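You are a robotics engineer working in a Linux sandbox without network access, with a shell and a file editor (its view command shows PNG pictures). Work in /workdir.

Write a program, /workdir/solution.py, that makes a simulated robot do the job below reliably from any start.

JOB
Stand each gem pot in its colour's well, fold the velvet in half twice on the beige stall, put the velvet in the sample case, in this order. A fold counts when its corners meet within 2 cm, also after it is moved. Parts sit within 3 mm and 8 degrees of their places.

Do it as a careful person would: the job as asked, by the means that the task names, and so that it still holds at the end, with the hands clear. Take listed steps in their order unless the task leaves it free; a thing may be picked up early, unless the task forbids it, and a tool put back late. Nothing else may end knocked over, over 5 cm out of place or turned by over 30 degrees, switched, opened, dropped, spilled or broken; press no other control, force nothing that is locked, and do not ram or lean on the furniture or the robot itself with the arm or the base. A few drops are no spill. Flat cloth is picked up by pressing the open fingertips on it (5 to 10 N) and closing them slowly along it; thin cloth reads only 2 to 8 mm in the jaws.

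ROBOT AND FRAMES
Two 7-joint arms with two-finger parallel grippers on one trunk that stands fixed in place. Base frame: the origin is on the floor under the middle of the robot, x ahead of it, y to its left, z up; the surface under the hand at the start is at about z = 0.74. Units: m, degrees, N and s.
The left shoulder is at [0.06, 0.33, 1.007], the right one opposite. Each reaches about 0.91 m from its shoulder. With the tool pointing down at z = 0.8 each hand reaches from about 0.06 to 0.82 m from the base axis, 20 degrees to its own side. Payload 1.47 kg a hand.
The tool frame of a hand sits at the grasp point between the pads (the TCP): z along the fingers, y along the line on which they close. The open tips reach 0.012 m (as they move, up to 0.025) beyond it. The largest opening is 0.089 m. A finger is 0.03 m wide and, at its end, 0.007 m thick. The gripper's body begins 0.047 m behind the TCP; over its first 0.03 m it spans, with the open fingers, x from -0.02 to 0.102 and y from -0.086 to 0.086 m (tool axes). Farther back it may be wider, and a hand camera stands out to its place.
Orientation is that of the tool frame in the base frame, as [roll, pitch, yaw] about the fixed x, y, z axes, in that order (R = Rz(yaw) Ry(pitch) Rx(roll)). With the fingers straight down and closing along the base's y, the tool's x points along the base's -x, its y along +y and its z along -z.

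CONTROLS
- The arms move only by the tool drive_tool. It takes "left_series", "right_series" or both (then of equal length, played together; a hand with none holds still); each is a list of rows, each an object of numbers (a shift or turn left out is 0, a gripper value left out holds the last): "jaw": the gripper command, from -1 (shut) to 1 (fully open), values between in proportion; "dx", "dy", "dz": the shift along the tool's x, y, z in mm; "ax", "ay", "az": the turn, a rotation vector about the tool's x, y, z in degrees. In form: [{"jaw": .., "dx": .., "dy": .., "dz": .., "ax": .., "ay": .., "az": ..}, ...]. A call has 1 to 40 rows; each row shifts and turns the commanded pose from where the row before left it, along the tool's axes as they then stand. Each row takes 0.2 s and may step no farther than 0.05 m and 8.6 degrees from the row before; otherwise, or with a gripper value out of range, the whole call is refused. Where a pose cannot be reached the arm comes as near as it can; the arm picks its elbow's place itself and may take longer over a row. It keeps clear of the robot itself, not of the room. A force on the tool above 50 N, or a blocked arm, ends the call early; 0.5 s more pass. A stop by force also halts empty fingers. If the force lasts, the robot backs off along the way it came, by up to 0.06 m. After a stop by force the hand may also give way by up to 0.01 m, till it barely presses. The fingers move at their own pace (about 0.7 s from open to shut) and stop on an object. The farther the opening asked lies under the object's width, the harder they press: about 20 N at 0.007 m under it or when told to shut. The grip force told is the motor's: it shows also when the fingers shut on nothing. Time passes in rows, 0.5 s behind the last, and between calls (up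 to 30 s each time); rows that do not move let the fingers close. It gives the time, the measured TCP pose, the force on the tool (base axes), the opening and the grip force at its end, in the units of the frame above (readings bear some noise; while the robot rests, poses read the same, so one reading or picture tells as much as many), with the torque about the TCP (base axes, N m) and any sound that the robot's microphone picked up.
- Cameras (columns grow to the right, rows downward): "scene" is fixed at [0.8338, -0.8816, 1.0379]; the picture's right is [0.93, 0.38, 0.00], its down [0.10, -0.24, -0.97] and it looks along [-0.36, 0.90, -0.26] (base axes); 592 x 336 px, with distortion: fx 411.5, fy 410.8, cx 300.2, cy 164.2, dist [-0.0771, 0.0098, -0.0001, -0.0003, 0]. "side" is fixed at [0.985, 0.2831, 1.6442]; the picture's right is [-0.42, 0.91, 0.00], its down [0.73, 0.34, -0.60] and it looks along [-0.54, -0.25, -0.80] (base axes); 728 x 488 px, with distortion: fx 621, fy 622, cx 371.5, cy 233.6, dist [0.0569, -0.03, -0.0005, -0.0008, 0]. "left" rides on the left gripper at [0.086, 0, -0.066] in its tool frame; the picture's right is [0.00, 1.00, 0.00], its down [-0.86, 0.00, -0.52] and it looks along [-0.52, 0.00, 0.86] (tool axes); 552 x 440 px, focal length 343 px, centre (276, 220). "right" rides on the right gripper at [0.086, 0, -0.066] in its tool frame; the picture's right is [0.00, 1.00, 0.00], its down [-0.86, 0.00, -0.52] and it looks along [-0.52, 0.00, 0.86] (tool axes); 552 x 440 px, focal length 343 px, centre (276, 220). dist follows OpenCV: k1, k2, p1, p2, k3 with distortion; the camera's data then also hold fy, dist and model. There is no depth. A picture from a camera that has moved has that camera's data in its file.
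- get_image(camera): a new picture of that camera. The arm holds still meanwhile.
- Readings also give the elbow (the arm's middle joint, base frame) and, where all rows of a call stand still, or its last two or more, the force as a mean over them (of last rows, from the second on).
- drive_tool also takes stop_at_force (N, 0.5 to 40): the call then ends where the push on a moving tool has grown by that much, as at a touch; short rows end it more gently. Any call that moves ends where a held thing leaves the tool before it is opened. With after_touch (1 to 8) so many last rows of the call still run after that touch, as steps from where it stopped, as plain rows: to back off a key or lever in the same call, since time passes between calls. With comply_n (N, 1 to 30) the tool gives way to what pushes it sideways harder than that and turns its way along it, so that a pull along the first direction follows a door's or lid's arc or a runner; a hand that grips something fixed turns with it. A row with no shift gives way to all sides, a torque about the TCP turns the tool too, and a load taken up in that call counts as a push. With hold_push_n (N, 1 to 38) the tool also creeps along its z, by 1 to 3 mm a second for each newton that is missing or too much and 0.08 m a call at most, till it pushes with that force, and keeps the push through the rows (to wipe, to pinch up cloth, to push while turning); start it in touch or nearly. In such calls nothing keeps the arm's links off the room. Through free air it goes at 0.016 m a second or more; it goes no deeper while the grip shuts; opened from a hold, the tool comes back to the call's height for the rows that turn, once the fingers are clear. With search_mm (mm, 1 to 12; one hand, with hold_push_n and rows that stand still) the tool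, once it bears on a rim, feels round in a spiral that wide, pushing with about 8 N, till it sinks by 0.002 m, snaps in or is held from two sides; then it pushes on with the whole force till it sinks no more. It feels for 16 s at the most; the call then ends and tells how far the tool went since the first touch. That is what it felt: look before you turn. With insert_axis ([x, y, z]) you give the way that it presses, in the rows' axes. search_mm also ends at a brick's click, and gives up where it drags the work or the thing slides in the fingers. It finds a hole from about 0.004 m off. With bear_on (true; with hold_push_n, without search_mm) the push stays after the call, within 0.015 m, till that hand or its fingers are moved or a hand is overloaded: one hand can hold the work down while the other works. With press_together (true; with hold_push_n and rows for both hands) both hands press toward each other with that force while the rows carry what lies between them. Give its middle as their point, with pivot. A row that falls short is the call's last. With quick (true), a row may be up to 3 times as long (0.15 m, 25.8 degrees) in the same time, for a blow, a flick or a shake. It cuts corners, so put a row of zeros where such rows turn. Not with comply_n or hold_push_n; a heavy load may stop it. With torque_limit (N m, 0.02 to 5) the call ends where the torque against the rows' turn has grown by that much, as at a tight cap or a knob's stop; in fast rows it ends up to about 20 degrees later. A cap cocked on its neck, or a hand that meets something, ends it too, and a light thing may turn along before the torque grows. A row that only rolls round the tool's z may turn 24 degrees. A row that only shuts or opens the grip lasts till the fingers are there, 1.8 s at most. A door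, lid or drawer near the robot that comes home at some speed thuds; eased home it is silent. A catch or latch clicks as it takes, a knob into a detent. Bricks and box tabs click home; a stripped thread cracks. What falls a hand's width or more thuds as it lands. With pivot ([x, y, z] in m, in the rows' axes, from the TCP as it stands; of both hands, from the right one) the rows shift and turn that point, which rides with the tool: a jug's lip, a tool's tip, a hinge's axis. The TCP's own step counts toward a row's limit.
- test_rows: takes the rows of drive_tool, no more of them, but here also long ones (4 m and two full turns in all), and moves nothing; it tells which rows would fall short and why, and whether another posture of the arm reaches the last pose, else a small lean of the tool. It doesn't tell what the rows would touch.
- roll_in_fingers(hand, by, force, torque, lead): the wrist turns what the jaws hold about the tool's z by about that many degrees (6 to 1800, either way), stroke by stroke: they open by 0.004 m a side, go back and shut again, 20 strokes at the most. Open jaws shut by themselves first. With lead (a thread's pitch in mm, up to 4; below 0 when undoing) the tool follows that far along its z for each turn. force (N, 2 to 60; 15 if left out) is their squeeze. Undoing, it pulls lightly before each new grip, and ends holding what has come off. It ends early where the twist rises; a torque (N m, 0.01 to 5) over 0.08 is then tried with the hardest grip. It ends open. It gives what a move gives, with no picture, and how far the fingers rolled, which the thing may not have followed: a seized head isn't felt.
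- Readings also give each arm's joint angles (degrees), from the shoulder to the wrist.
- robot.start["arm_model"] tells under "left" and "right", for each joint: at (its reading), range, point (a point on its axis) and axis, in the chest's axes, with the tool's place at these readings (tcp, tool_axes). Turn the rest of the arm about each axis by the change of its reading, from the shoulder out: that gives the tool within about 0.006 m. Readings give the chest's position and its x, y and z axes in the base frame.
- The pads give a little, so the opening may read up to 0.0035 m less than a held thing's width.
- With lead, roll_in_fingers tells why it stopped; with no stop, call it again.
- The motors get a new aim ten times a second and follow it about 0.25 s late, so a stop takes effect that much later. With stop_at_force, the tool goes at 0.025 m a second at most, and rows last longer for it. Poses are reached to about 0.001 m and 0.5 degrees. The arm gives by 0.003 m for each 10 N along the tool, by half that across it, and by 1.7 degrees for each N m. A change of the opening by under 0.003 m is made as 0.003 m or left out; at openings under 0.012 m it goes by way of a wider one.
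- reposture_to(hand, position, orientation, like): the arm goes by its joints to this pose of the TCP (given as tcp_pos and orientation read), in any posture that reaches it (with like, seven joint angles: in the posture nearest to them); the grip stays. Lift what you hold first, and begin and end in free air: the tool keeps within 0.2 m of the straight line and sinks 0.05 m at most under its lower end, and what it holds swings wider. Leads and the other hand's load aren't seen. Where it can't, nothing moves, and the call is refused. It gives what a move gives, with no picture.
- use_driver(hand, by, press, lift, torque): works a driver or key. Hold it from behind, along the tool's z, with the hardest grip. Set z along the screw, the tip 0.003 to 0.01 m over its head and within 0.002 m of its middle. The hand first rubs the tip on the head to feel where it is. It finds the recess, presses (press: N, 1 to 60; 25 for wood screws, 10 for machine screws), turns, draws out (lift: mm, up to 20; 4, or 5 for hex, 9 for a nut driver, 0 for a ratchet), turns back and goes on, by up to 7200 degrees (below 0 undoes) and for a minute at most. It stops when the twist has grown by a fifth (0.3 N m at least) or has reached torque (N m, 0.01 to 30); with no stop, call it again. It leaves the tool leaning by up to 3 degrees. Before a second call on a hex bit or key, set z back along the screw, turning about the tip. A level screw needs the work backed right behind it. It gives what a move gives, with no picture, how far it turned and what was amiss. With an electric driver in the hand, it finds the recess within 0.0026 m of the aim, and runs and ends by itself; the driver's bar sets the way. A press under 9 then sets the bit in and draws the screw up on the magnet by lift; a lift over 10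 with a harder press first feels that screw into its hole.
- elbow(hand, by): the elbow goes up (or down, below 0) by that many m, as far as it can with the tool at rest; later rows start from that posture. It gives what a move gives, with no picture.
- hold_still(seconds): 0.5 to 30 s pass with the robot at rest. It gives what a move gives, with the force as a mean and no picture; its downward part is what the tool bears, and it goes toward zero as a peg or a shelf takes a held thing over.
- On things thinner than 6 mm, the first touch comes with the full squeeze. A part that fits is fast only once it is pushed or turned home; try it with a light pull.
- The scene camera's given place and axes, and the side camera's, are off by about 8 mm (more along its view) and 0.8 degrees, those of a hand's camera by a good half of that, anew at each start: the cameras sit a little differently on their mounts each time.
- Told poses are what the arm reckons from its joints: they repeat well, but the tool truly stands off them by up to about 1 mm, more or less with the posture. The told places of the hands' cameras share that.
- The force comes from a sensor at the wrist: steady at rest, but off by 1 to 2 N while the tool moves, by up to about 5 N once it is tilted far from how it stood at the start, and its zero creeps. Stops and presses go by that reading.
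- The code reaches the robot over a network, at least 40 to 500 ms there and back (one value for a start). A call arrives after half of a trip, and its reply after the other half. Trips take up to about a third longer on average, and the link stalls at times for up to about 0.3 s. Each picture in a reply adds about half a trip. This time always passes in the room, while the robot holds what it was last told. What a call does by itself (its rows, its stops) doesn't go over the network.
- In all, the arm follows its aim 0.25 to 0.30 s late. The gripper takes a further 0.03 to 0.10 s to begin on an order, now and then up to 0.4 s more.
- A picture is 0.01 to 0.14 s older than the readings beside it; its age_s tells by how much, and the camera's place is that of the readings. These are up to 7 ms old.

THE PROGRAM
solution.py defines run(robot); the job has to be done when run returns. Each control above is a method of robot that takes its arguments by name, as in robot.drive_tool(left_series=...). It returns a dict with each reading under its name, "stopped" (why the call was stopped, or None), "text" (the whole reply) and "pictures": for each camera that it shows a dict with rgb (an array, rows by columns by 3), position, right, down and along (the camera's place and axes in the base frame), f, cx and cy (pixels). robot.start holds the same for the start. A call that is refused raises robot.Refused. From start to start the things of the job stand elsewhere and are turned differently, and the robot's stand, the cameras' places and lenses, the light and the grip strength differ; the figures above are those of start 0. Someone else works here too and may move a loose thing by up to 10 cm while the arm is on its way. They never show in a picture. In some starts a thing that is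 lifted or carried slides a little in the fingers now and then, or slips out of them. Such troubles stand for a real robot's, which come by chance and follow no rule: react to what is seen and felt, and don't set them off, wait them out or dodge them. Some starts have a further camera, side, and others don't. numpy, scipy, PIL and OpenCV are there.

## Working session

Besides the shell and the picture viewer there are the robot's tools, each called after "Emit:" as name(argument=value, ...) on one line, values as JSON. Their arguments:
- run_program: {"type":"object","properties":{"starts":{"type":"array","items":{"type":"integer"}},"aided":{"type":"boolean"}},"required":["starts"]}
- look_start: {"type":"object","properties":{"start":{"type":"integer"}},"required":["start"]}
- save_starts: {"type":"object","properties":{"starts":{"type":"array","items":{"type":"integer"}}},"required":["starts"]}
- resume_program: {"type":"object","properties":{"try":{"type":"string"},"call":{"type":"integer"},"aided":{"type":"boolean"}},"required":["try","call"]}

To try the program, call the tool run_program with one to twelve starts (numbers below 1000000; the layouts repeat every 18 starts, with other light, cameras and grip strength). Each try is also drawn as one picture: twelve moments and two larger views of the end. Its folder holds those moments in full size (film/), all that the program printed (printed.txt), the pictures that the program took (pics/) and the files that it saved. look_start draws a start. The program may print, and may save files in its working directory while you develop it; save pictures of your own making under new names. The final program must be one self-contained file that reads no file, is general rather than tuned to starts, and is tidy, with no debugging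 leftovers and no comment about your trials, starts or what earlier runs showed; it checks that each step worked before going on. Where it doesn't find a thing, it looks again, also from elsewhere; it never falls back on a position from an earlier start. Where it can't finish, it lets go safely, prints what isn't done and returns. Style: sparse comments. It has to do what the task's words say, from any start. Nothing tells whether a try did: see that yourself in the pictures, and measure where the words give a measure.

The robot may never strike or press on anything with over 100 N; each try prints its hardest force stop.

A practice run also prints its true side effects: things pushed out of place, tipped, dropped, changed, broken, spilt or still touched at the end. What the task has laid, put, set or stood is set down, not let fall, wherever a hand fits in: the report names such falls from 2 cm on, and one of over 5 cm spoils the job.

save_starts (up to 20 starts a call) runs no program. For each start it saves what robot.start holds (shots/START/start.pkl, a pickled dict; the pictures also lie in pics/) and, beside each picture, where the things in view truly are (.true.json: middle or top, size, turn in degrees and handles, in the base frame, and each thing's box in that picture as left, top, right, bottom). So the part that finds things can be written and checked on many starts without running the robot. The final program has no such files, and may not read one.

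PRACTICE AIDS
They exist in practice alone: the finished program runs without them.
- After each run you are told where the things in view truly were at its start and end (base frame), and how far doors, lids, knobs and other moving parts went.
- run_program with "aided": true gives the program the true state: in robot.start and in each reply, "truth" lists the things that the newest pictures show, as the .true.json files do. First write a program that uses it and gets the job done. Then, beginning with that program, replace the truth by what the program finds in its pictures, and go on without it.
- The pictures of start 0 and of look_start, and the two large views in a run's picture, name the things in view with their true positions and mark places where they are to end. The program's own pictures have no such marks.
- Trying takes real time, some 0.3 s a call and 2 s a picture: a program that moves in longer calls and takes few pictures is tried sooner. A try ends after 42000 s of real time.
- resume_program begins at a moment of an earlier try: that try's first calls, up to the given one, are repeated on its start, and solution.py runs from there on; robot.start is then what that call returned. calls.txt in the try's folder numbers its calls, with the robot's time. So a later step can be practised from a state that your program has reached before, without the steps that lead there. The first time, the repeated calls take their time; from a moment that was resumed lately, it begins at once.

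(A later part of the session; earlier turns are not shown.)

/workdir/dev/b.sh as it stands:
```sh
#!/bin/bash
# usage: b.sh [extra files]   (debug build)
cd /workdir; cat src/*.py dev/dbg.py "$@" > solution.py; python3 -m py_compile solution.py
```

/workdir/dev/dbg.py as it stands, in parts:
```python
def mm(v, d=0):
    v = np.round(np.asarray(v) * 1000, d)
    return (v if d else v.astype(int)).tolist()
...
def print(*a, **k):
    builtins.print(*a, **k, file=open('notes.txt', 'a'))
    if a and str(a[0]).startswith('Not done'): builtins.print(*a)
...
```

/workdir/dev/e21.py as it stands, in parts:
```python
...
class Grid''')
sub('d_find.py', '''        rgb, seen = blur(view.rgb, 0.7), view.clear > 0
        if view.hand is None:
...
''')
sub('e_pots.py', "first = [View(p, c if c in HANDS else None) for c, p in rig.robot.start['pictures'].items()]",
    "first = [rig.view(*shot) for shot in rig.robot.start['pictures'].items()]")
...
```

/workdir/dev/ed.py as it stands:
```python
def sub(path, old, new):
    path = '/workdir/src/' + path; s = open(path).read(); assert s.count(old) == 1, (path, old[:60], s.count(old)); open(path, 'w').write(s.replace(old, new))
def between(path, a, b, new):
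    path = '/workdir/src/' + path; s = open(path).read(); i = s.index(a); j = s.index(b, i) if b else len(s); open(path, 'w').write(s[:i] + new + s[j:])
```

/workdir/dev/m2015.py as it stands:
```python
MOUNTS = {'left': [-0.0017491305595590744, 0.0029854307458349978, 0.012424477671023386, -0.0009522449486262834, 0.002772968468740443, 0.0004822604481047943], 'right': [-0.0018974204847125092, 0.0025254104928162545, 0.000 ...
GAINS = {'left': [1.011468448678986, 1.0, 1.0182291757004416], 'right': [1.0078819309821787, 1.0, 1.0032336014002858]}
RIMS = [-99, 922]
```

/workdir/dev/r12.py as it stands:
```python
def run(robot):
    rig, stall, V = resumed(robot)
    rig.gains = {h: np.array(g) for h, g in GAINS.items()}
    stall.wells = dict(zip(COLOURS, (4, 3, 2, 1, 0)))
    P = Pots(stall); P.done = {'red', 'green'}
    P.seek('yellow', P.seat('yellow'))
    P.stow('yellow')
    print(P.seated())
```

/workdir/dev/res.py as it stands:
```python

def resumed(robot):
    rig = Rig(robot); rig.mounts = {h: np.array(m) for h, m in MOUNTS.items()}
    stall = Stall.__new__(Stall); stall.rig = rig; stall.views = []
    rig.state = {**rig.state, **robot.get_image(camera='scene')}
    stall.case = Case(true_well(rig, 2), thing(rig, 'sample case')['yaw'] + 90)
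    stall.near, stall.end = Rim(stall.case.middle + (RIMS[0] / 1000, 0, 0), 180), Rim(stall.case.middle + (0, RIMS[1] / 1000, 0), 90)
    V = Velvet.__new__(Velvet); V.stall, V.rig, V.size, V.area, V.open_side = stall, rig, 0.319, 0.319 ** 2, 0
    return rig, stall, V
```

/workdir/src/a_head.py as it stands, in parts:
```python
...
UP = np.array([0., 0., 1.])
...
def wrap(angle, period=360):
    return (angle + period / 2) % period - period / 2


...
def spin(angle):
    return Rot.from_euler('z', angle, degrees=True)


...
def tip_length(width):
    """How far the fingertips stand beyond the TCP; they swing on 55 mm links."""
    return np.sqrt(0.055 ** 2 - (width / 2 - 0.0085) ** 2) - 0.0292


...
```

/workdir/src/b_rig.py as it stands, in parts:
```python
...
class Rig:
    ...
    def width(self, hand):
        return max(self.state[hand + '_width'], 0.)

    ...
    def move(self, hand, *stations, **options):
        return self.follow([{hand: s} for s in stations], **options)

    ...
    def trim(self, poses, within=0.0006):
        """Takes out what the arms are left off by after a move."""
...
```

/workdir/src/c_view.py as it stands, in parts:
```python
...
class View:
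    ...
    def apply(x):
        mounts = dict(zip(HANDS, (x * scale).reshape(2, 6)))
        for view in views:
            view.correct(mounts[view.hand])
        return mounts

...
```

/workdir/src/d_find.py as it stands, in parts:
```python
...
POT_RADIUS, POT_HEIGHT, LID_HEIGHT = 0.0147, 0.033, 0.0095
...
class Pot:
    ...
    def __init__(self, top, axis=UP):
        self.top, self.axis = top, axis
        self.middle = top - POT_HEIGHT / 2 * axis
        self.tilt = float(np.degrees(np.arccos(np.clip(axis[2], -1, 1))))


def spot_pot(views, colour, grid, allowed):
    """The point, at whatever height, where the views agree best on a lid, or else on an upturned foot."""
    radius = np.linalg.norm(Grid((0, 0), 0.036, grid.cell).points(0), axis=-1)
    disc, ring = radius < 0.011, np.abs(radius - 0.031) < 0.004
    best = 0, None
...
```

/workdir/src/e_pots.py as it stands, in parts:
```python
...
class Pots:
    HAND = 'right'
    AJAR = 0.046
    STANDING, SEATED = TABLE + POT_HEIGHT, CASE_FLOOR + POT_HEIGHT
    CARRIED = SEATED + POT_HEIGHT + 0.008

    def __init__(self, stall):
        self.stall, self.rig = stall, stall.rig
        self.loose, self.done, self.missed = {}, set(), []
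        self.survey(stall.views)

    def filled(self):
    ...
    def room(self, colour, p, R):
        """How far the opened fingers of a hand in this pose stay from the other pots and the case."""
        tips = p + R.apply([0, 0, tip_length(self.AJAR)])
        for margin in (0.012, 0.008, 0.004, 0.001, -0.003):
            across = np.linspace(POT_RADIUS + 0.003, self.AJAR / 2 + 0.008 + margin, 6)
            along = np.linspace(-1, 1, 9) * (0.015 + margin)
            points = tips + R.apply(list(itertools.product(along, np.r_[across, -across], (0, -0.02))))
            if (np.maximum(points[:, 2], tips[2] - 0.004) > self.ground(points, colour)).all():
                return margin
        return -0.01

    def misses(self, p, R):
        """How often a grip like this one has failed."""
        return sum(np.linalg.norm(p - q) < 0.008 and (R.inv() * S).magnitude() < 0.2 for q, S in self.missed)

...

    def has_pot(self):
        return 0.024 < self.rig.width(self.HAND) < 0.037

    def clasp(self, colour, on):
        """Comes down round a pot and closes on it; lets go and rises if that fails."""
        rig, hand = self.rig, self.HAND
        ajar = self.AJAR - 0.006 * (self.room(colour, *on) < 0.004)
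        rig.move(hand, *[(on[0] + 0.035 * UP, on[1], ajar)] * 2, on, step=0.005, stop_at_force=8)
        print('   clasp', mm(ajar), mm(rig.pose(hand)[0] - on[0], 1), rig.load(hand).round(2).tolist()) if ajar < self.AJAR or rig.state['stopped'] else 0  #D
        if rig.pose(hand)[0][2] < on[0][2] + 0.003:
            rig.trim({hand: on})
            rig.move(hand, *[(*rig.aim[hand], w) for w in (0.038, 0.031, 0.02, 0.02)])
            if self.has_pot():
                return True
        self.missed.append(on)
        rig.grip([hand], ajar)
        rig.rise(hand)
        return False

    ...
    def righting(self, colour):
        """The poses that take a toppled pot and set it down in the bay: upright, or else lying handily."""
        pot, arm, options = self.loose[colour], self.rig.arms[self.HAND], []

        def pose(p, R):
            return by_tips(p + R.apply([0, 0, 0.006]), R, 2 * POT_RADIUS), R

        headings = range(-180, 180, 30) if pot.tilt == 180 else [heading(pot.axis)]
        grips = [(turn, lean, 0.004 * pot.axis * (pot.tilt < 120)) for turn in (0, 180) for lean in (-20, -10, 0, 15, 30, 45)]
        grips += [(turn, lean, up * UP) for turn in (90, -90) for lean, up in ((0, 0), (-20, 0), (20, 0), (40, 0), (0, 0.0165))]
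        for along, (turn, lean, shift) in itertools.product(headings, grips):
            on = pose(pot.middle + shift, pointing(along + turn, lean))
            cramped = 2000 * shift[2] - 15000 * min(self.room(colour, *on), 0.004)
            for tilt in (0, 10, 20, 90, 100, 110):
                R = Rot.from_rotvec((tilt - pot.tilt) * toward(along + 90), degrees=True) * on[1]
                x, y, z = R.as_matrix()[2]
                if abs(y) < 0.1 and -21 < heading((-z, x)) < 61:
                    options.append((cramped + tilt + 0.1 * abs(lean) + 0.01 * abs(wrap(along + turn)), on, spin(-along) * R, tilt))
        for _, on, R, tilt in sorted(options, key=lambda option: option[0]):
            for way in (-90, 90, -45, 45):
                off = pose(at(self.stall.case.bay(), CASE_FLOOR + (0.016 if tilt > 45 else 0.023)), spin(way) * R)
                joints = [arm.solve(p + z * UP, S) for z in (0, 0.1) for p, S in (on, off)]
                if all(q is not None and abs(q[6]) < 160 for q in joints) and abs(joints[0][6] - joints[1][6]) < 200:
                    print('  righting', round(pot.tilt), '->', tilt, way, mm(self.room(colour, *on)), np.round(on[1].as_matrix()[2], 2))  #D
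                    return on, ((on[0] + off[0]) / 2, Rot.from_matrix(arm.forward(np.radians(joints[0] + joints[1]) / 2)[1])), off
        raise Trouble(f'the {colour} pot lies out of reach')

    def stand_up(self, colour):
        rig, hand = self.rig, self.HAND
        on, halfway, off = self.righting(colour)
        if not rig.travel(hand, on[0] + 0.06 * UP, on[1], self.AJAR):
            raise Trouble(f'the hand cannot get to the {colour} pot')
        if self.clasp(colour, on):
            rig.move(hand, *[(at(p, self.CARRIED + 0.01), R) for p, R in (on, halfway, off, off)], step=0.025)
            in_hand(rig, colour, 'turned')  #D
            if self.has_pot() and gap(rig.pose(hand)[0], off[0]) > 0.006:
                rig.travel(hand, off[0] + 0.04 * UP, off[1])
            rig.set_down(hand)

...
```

View /workdir/runs/074_start2015/film.png

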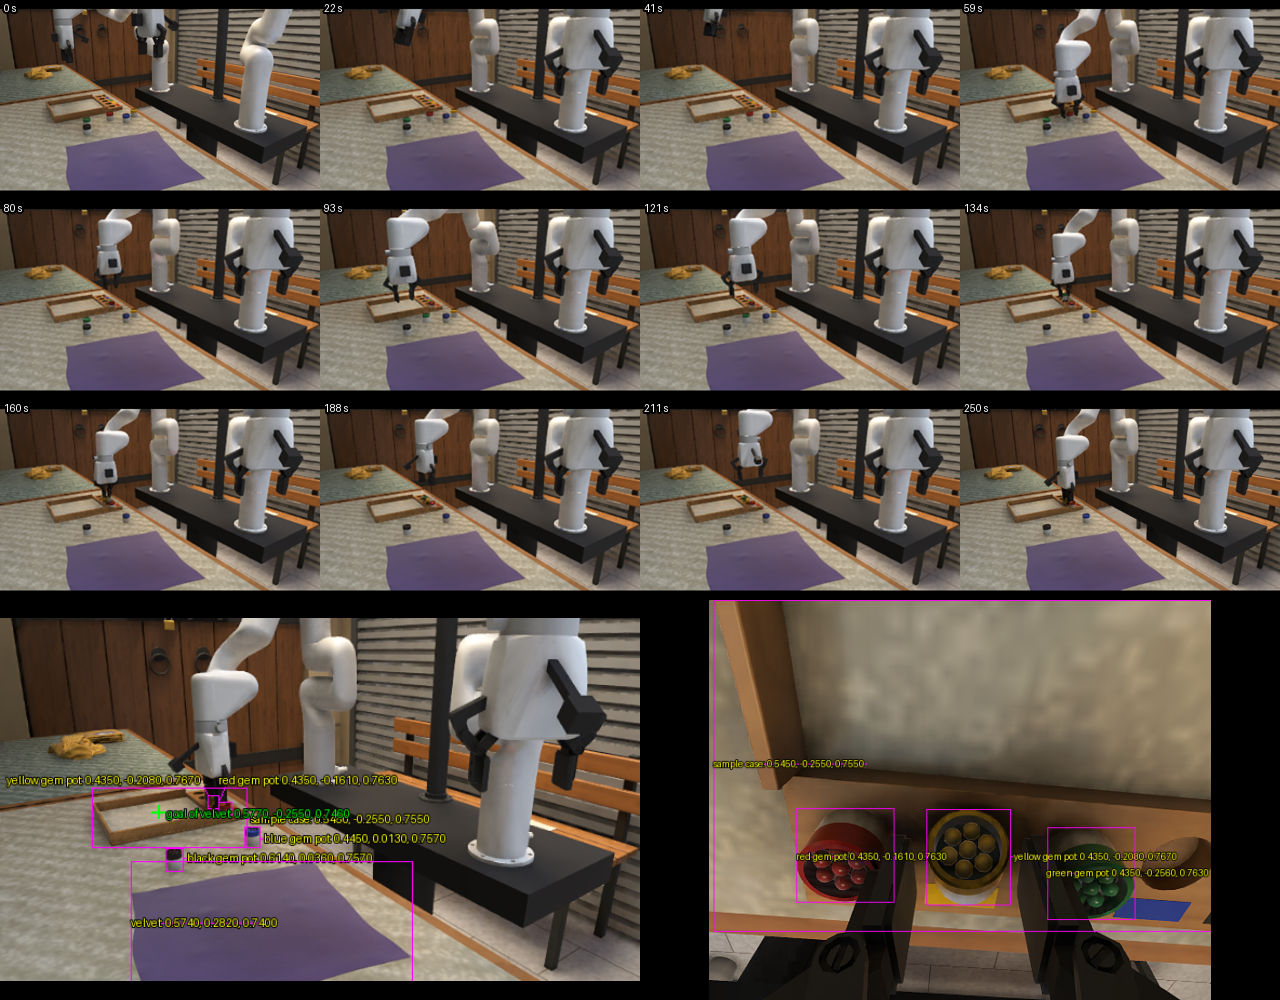

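```bash
cd /workdir/dev; cat > e22.py <<'E'
from ed import *
sub('d_find.py', '''        self.tilt = float(np.degrees(np.arccos(np.clip(axis[2], -1, 1))))
''', '''        self.tilt = float(np.degrees(np.arccos(np.clip(axis[2], -1, 1))))

    def span(self, R):
        """Its width between the jaws of a hand that is turned so."""
        x, y, z = R.inv().apply(self.axis)
        return POT_HEIGHT * abs(y) + 2 * POT_RADIUS * np.hypot(x, z)
''')
sub('e_pots.py', "    AJAR = 0.046\n", "    PLAY = 0.008\n    FINGER = ((0, 0.008), (-0.007, 0.014), (-0.02, 0.015))  # thickness, from the tip back\n")
between('e_pots.py', '        tips = p + R.apply([0, 0, tip_length(self.AJAR)])', '            if (np.maximum(points[:, 2]', '''        half = self.loose[colour].span(R) / 2
        tips = p + R.apply([0, 0, tip_length(2 * (half + self.PLAY))])
        for margin in (0.008, 0.005, 0.002, 0, -0.003):
            finger = np.array([(x, half + y, z) for z, thick in self.FINGER for x in np.linspace(-1, 1, 9) * (0.018 + margin)
                               for y in np.linspace(0.003, self.PLAY + thick + margin, 6)])
            points = tips + R.apply(np.r_[finger, finger * (1, -1, 1)])
''')
between('e_pots.py', '    def has_pot(self):', '        self.missed.append(on)', '''    def has_pot(self):
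        return self.rig.width(self.HAND) > 0.024

    def clasp(self, colour, on):
        """Comes down round a pot as far as its neighbours allow and closes on it; lets go and rises if that fails."""
        rig, hand = self.rig, self.HAND
        span, cramped = self.loose[colour].span(on[1]), self.room(colour, *on) < 0.002
        ajar = span + 2 * self.PLAY - 0.006 * cramped
        if rig.move(hand, *[(on[0] + 0.035 * UP, on[1], ajar)] * 2, on, step=0.002 if cramped else 0.004, stop_at_force=5):
            rig.move(hand, (rig.aim[hand][0] + 0.001 * UP, on[1]))
            print('   clasp', mm(ajar), mm(rig.pose(hand)[0] - on[0], 1))  #D
        else:
            rig.trim({hand: on})
        if rig.pose(hand)[0][2] < on[0][2] + 0.012:
            rig.move(hand, *[(*rig.aim[hand], w) for w in (span + 0.008, span + 0.002, 0.02, 0.02)])
            if self.has_pot() and rig.width(hand) < span + 0.007:
                return True
''')
sub('e_pots.py', '''        grips += [(turn, lean, up * UP) for turn in (90, -90) for lean, up in ((0, 0), (-20, 0), (20, 0), (40, 0), (0, 0.0165))]
''', '''        grips += [(turn, lean, up * UP) for turn in (90, -90)
                  for lean, up in ((0, 0), (-20, 0), (20, 0), (40, 0), (0, 0.003), (0, 0.0165))]
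''')
sub('e_pots.py', '''            cramped = 2000 * shift[2] - 15000 * min(self.room(colour, *on), 0.004)
            for tilt in (0, 10, 20, 90, 100, 110):
''', '''            awkward = 2000 * shift[2] + 0.1 * abs(lean) + 0.01 * abs(wrap(along + turn))
            awkward += 60 * self.misses(*on) - 15000 * min(self.room(colour, *on), 0.002)
            for tilt, cost in [(t, t) for t in (0, 10, 20, 90, 100, 110)] + [(pot.tilt, 130)]:
''')
sub('e_pots.py', "options.append((cramped + tilt + 0.1 * abs(lean) + 0.01 * abs(wrap(along + turn)), on, spin(-along) * R, tilt))",
    "options.append((awkward + cost, on, spin(-along) * R, tilt))")
sub('e_pots.py', "on[1], self.AJAR):", "on[1], 0.05):")
E
python3 e22.py; cd ..; grep -n AJAR src/e_pots.py; sed -n '/def room/,/def pick/p' src/e_pots.py; dev/b.sh dev/m2015.py dev/res.py dev/r12.py
```

```text
    def room(self, colour, p, R):
        """How far the opened fingers of a hand in this pose stay from the other pots and the case."""
        half = self.loose[colour].span(R) / 2
        tips = p + R.apply([0, 0, tip_length(2 * (half + self.PLAY))])
        for margin in (0.008, 0.005, 0.002, 0, -0.003):
            finger = np.array([(x, half + y, z) for z, thick in self.FINGER for x in np.linspace(-1, 1, 9) * (0.018 + margin)
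                               for y in np.linspace(0.003, self.PLAY + thick + margin, 6)])
            points = tips + R.apply(np.r_[finger, finger * (1, -1, 1)])
            if (np.maximum(points[:, 2], tips[2] - 0.004) > self.ground(points, colour)).all():
                return margin
        return -0.01

    def misses(self, p, R):
        """How often a grip like this one has failed."""
        return sum(np.linalg.norm(p - q) < 0.008 and (R.inv() * S).magnitude() < 0.2 for q, S in self.missed)

    def plan(self, colour):
        """The yaw and lean to take a pot with: as upright as its distance allows, and clear of its neighbours."""
        top = self.loose[colour].top
        grips = {(yaw, lean): self.holding(top, yaw, lean) for lean in (0, 12, 24, 36, 45) for yaw in range(-135, 106, 15)}
        options = [(lean + 0.08 * abs(yaw + 90) - 3000 * self.room(colour, *on) + 20 * self.misses(*on), yaw, lean)
                   for (yaw, lean), on in grips.items()]
        for _, yaw, lean in sorted(options):
            if all(self.rig.reaches(self.HAND, *self.holding(top + z * UP, yaw, lean)) for z in (0, 0.1)):
                return yaw, lean
        raise Trouble(f'the {colour} pot is out of reach')

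    def has_pot(self):
        return self.rig.width(self.HAND) > 0.024

    def clasp(self, colour, on):
        """Comes down round a pot as far as its neighbours allow and closes on it; lets go and rises if that fails."""
        rig, hand = self.rig, self.HAND
        span, cramped = self.loose[colour].span(on[1]), self.room(colour, *on) < 0.002
        ajar = span + 2 * self.PLAY - 0.006 * cramped
        if rig.move(hand, *[(on[0] + 0.035 * UP, on[1], ajar)] * 2, on, step=0.002 if cramped else 0.004, stop_at_force=5):
            rig.move(hand, (rig.aim[hand][0] + 0.001 * UP, on[1]))
            print('   clasp', mm(ajar), mm(rig.pose(hand)[0] - on[0], 1))  #D
        else:
            rig.trim({hand: on})
        if rig.pose(hand)[0][2] < on[0][2] + 0.012:
            rig.move(hand, *[(*rig.aim[hand], w) for w in (span + 0.008, span + 0.002, 0.02, 0.02)])
            if self.has_pot() and rig.width(hand) < span + 0.007:
                return True
        self.missed.append(on)
        rig.grip([hand], ajar)
        rig.rise(hand)
        return False

    def pick(self, colour):
```

Emit:
resume_program(try="068_start2015", call=90, aided=true)

```text
start 2015: the program ran to its end; ended at 346 s after 94 calls; force stops 0; side effects: none; picture: runs/075_start2015/film.png
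truly, at the start (base frame, m): red gem pot middle [0.493, -0.046, 0.757], turned 62.0 degrees; yellow gem pot middle [0.39, -0.025, 0.757], turned 92.0 degrees; green gem pot middle [0.594, -0.034, 0.757], turned -29.0 degrees; blue gem pot middle [0.445, 0.013, 0.757], turned -120.0 degrees; black gem pot middle [0.614, 0.036, 0.757], turned 121.0 degrees; velvet middle [0.574, 0.282, 0.74], its own corners [[0.436, 0.473, 0.741], [0.387, 0.154, 0.741], [0.705, 0.099, 0.742], [0.754, 0.418, 0.741]], 100% lying open; beige stall top [0.685, 0.06, 0.74], turned -90.0 degrees; sample case top [0.58, -0.255, 0.746], turned -90.0 degrees; sample case middle [0.548, -0.255, 0.755], turned -90.0 degrees; bracelet roll middle [0.97, -0.33, 0.776], turned -89.0 degrees
truly, at the end (base frame, m): red gem pot middle [0.435, -0.161, 0.763], turned 62.0 degrees; yellow gem pot middle [0.435, -0.208, 0.763], turned 153.0 degrees; green gem pot middle [0.435, -0.256, 0.763], turned -29.0 degrees; blue gem pot middle [0.445, 0.013, 0.757], turned -120.0 degrees; black gem pot middle [0.614, 0.036, 0.757], turned 121.0 degrees; velvet middle [0.574, 0.282, 0.74], its own corners [[0.436, 0.473, 0.741], [0.387, 0.154, 0.741], [0.705, 0.099, 0.742], [0.754, 0.418, 0.741]], 100% lying open; beige stall top [0.685, 0.06, 0.74], turned -90.0 degrees; sample case top [0.578, -0.255, 0.746], turned -90.0 degrees; sample case middle [0.546, -0.255, 0.755], turned -90.0 degrees
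```

```bash
cd /workdir; d=$(ls -d runs/* | tail -1); cat $d/notes.txt; cat $d/log.txt | head -30
```

```text
   red 0.6 0.66   yellow 5.7 0.43   green 0.6 0.89   blue 6.2 0.0   black 4.5 0.0
   cand [446, -207, 762] 0.76 tilt 52 share 0.7
  fit yellow [435, -208, 766] tilt 52 to 5 share 0 | err [0, 0, -1] [0, 0, -1] true tilt 58 yaw 106.0
  righting 52 -> 51.67854997462412 90 8 [ 0.  0. -1.]
   astray right [577, -255, 830] [-68, 24, 0] 40.0
   STOP 200.7 stopped in row 9 (right hand): the held thing left the tool; the commanded pose is now the measured one
   turned ([78, -21, 69], 90) 0.0195   red 0.5 0.7   yellow 7.4 0.0   green 0.9 0.84   blue 6.3 0.0   black 4.5 0.0
   cand [407, -206, 762] 0.75 tilt 54 share 0.69
   cand [677, -280, 768] 0.26 tilt 86 share 0.74
  fit yellow [670, -265, 762] tilt 86 to -89 share 0 | err [0, 1, 1] [0, 1, 0] true tilt 90 yaw -176.0
   cand [671, -277, 768] 0.59 tilt 84 share 0.74
  fit yellow [669, -265, 761] tilt 84 to -85 share 0 | err [-1, 1, 0] [-1, 1, 0] true tilt 90 yaw -176.0
  righting 90 -> 90 -90 8 [ 0.64  0.   -0.77]
   turned ([1, 0, 21], 90) 0.0336   cand [408, -213, 762] 0.68 tilt 45 share 0.79
   cand [582, -258, 768] 0.57 tilt 88 share 0.75
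  fit yellow [586, -246, 761] tilt 88 to -102 share 0 | err [0, 1, 0] [0, 1, 0] true tilt 90 yaw 167.0
  righting 90 -> 10 -90 8 [-0.34  0.   -0.94]
   turned ([-3, 0, 21], 10) 0.0294   cand [409, -210, 762] 0.79 tilt 45 share 0.85
   cand [578, -253, 768] 0.76 tilt 2 share 0.86
  fit yellow [577, -250, 762] tilt 2 to -30 share 0 | err [-1, 1, -1] [-1, 0, -1] true tilt 0 yaw 154.0
yellow -90 0 lid [-0.7, 0.2] 0.91 moved 0
   carried ([0, 0, 27], 0) 0.0294   case ([-0.6, 0.1], np.float64(0.2)) was [-0.2, 0.1]
   pot-well [0.3, 0.0] depth [1.4, 0.6, 4.0]
   red 0.4 0.67   yellow 1.4 0.9   green 0.5 0.87   blue 6.3 0.0   black 4.4 0.0
{'green', 'red', 'yellow'}
169.8 right 2 [434, -195, 914] [0.3, -0.0, 0.3] 89 {}
190.6 right 2 [436, -207, 846] [0.2, 0.2, -0.1] 50 {}
194.6 right 17 [436, -208, 786] [0.8, -0.0, 0.0] 60 {'stop_at_force': 5}
195.5 right 1 [435, -207, 786] [-0.4, 0.6, -0.2] 60 {}
196.4 right 1 [436, -208, 786] [0.2, -0.9, -0.1] 60 {}
198.4 right 4 [435, -208, 788] [-0.6, 0.9, 2.1] 40 {}
200.7 right 15 [509, -232, 830] [-67.9, 23.5, 0.3] 20 {}
201.6 right 1 [508, -232, 870] [-0.9, -0.3, -0.5] 20 {}
206.5 right 2 [434, -196, 913] [0.2, -0.2, -0.3] 88 {}
238.9 right 2 [657, -266, 836] [0.4, 0.3, 0.2] 50 {}
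243.0 right 17 [657, -266, 776] [0.0, 0.2, 0.4] 50 {'stop_at_force': 5}
244.9 right 4 [657, -266, 776] [-0.1, 0.0, 0.1] 34 {}
247.2 right 8 [565, -256, 830] [-0.2, -1.0, 0.4] 34 {}
250.7 right 21 [566, -255, 796] [0.9, 0.0, 27.8] 20 {'stop_at_force': 3}
252.1 right 4 [565, -255, 796] [-0.7, -0.5, 0.2] 32 {}
253.3 right 2 [566, -254, 870] [-0.3, 0.4, 0.3] 32 {}
258.0 right 2 [566, -309, 905] [0.3, 0.2, 0.1] 89 {}
273.1 right 2 [585, -256, 839] [0.5, 0.4, 0.2] 50 {}
277.2 right 17 [585, -256, 779] [0.6, 1.0, -0.3] 45 {'stop_at_force': 5}
278.1 right 1 [584, -257, 778] [-0.5, 0.2, -0.5] 45 {}
280.2 right 4 [584, -256, 779] [0.0, 0.1, 0.1] 29 {}
284.2 right 17 [578, -238, 830] [0.8, -0.3, -0.2] 29 {}
288.8 right 21 [578, -239, 778] [0.2, -0.5, 9.8] 29 {'stop_at_force': 3}
290.5 right 4 [578, -238, 778] [-0.1, 0.1, -0.1] 43 {}
291.7 right 3 [578, -239, 870] [0.0, 0.0, -0.4] 43 {}
295.1 right 2 [578, -293, 905] [0.3, 0.2, 0.6] 89 {}
310.5 right 2 [578, -251, 841] [0.6, 0.1, -0.0] 70 {}
314.6 right 16 [578, -250, 786] [0.2, 0.3, -0.0] 45 {'stop_at_force': 5}
316.5 right 4 [578, -251, 787] [0.1, -0.1, 0.2] 29 {}
319.6 right 12 [435, -188, 827] [-0.2, 0.2, -0.3] 29 {}
```

```bash
cd /workdir; sed -i 's/\[(pot.tilt, 130)\]/[(pot.tilt, 210)]/' src/e_pots.py; dev/b.sh dev/m2015.py dev/res.py dev/r12.py
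```

```text
(no output)
```

Emit:
resume_program(try="068_start2015", call=90, aided=true)

```text
start 2015: the program ran to its end; ended at 264 s after 54 calls; force stops 0; side effects: none; picture: runs/076_start2015/film.png
truly, at the start (base frame, m): red gem pot middle [0.493, -0.046, 0.757], turned 62.0 degrees; yellow gem pot middle [0.39, -0.025, 0.757], turned 92.0 degrees; green gem pot middle [0.594, -0.034, 0.757], turned -29.0 degrees; blue gem pot middle [0.445, 0.013, 0.757], turned -120.0 degrees; black gem pot middle [0.614, 0.036, 0.757], turned 121.0 degrees; velvet middle [0.574, 0.282, 0.74], its own corners [[0.436, 0.473, 0.741], [0.387, 0.154, 0.741], [0.705, 0.099, 0.742], [0.754, 0.418, 0.741]], 100% lying open; beige stall top [0.685, 0.06, 0.74], turned -90.0 degrees; sample case top [0.58, -0.255, 0.746], turned -90.0 degrees; sample case middle [0.548, -0.255, 0.755], turned -90.0 degrees; bracelet roll middle [0.97, -0.33, 0.776], turned -89.0 degrees
truly, at the end (base frame, m): red gem pot middle [0.435, -0.161, 0.763], turned 62.0 degrees; yellow gem pot middle [0.434, -0.209, 0.763], turned 17.0 degrees; green gem pot middle [0.435, -0.256, 0.763], turned -29.0 degrees; blue gem pot middle [0.445, 0.013, 0.757], turned -120.0 degrees; black gem pot middle [0.614, 0.036, 0.757], turned 121.0 degrees; velvet middle [0.574, 0.282, 0.74], its own corners [[0.436, 0.473, 0.741], [0.387, 0.154, 0.741], [0.705, 0.099, 0.742], [0.754, 0.418, 0.741]], 100% lying open; beige stall top [0.685, 0.06, 0.74], turned -90.0 degrees; sample case top [0.577, -0.255, 0.746], turned -90.0 degrees; sample case middle [0.545, -0.255, 0.755], turned -90.0 degrees
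```

```bash
cd /workdir; d=$(ls -d runs/* | tail -1); cat $d/notes.txt; cat $d/log.txt | head -14
```

```text
   red 0.8 0.64   yellow 5.9 0.4   green 0.6 0.85   blue 6.3 0.0   black 4.4 0.0
   cand [446, -206, 762] 0.75 tilt 61 share 0.65
  fit yellow [434, -208, 765] tilt 61 to 8 share 0 | err [-1, 0, -2] [-1, 0, -2] true tilt 58 yaw 106.0
  righting 61 -> 0 -90 -10 [-0.17  0.   -0.98]
   clasp 39 [-0.2, 0.3, 10.7]
   turned ([0, 0, 31], 3) 0.0301   cand [577, -266, 768] 0.8 tilt 3 share 0.93
  fit yellow [576, -264, 762] tilt 3 to 42 share 0 | err [-1, 0, -1] [0, 1, -1] true tilt 0 yaw 17.0
yellow -90 0 lid [-0.4, 0.2] 0.91 moved 1
   carried ([1, 0, 24], 0) 0.0301   case ([0.1, -0.1], np.float64(-0.2)) was [0.1, -0.5]
   pot-well [-0.7, -1.0] depth [1.2, -0.3, -0.2]
   red 0.9 0.69   yellow 0.5 0.9   green 0.7 0.92   blue 6.3 0.0   black 4.5 0.0
{'green', 'yellow', 'red'}
169.8 right 2 [434, -195, 914] [0.3, -0.0, 0.3] 89 {}
188.5 right 2 [441, -207, 846] [0.7, -0.1, 0.2] 50 {}
195.1 right 32 [441, -207, 796] [-0.0, 0.3, 9.7] 40 {'stop_at_force': 5}
196.0 right 1 [440, -207, 797] [-0.2, 0.0, 0.0] 40 {}
197.7 right 4 [441, -207, 797] [-0.1, 0.0, 0.0] 30 {}
202.0 right 18 [577, -240, 830] [-0.1, 0.1, 0.5] 30 {}
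206.3 right 21 [576, -240, 782] [-0.9, -0.1, 14.3] 30 {'stop_at_force': 3}
208.4 right 4 [576, -240, 782] [0.0, 0.0, -0.1] 43 {}
209.6 right 3 [576, -240, 870] [0.1, 0.0, 0.5] 43 {}
212.8 right 2 [576, -295, 904] [0.0, -0.4, -0.1] 89 {}
226.0 right 2 [577, -263, 841] [0.4, 0.1, -0.1] 69 {}
230.1 right 16 [577, -263, 786] [0.1, 0.6, -0.1] 45 {'stop_at_force': 5}
231.0 right 1 [577, -264, 787] [0.3, -0.6, 0.4] 45 {}
231.8 right 1 [576, -264, 787] [-0.3, -0.2, 0.2] 45 {}
```

```bash
cd /workdir; dev/b.sh; cat dev/n.py
```

```text
import glob, re, sys
for r in sorted(glob.glob(f'/workdir/runs/{sys.argv[1]}_*')):
    n = open(r + '/notes.txt').read()
    n = re.sub(r'   STOP [0-9.]* stopped in row \d \(left hand\): the held thing left the tool; the commanded pose is now the measured one\n(?=  (over|open))', '', n).replace('; the commanded pose is now the measured one', '')
    f = lambda p: ' '.join(re.findall(p, n))
    seat = re.findall(r'   (?:red|yellow|green|blue|black) ([\d.]+) ([\d.]+)', n)
    print('==', r[14:], 'ins', n.count('pot-well'), 'seat', seat and (max(float(a) for a, b in seat), min(float(b) for a, b in seat)), f(r'free (o\S+)'), 'short', f(r'short (\S+)'), 'took', f(r'took (\S+)'), f(r'free (s\S+ t\S+ SP \d+)'), f(r'in bay (.*)').replace(' ', ''), open(r + '/printed.txt').read().strip())
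    for l in n.splitlines():
        if re.search(r'STOP|astray|refused|NOT SHOWN|travel short|  fit |righting|case None|lid .* 0\.[0-6]\d* moved', l): print('     ', re.sub(r' share 0 | +', ' ', l)[:170])
    if n.count('widths') != 1 or n.count('  open') != 1: print('     ', f(r'(open .*)'), f(r'(widths \S+ \S+)'))
```

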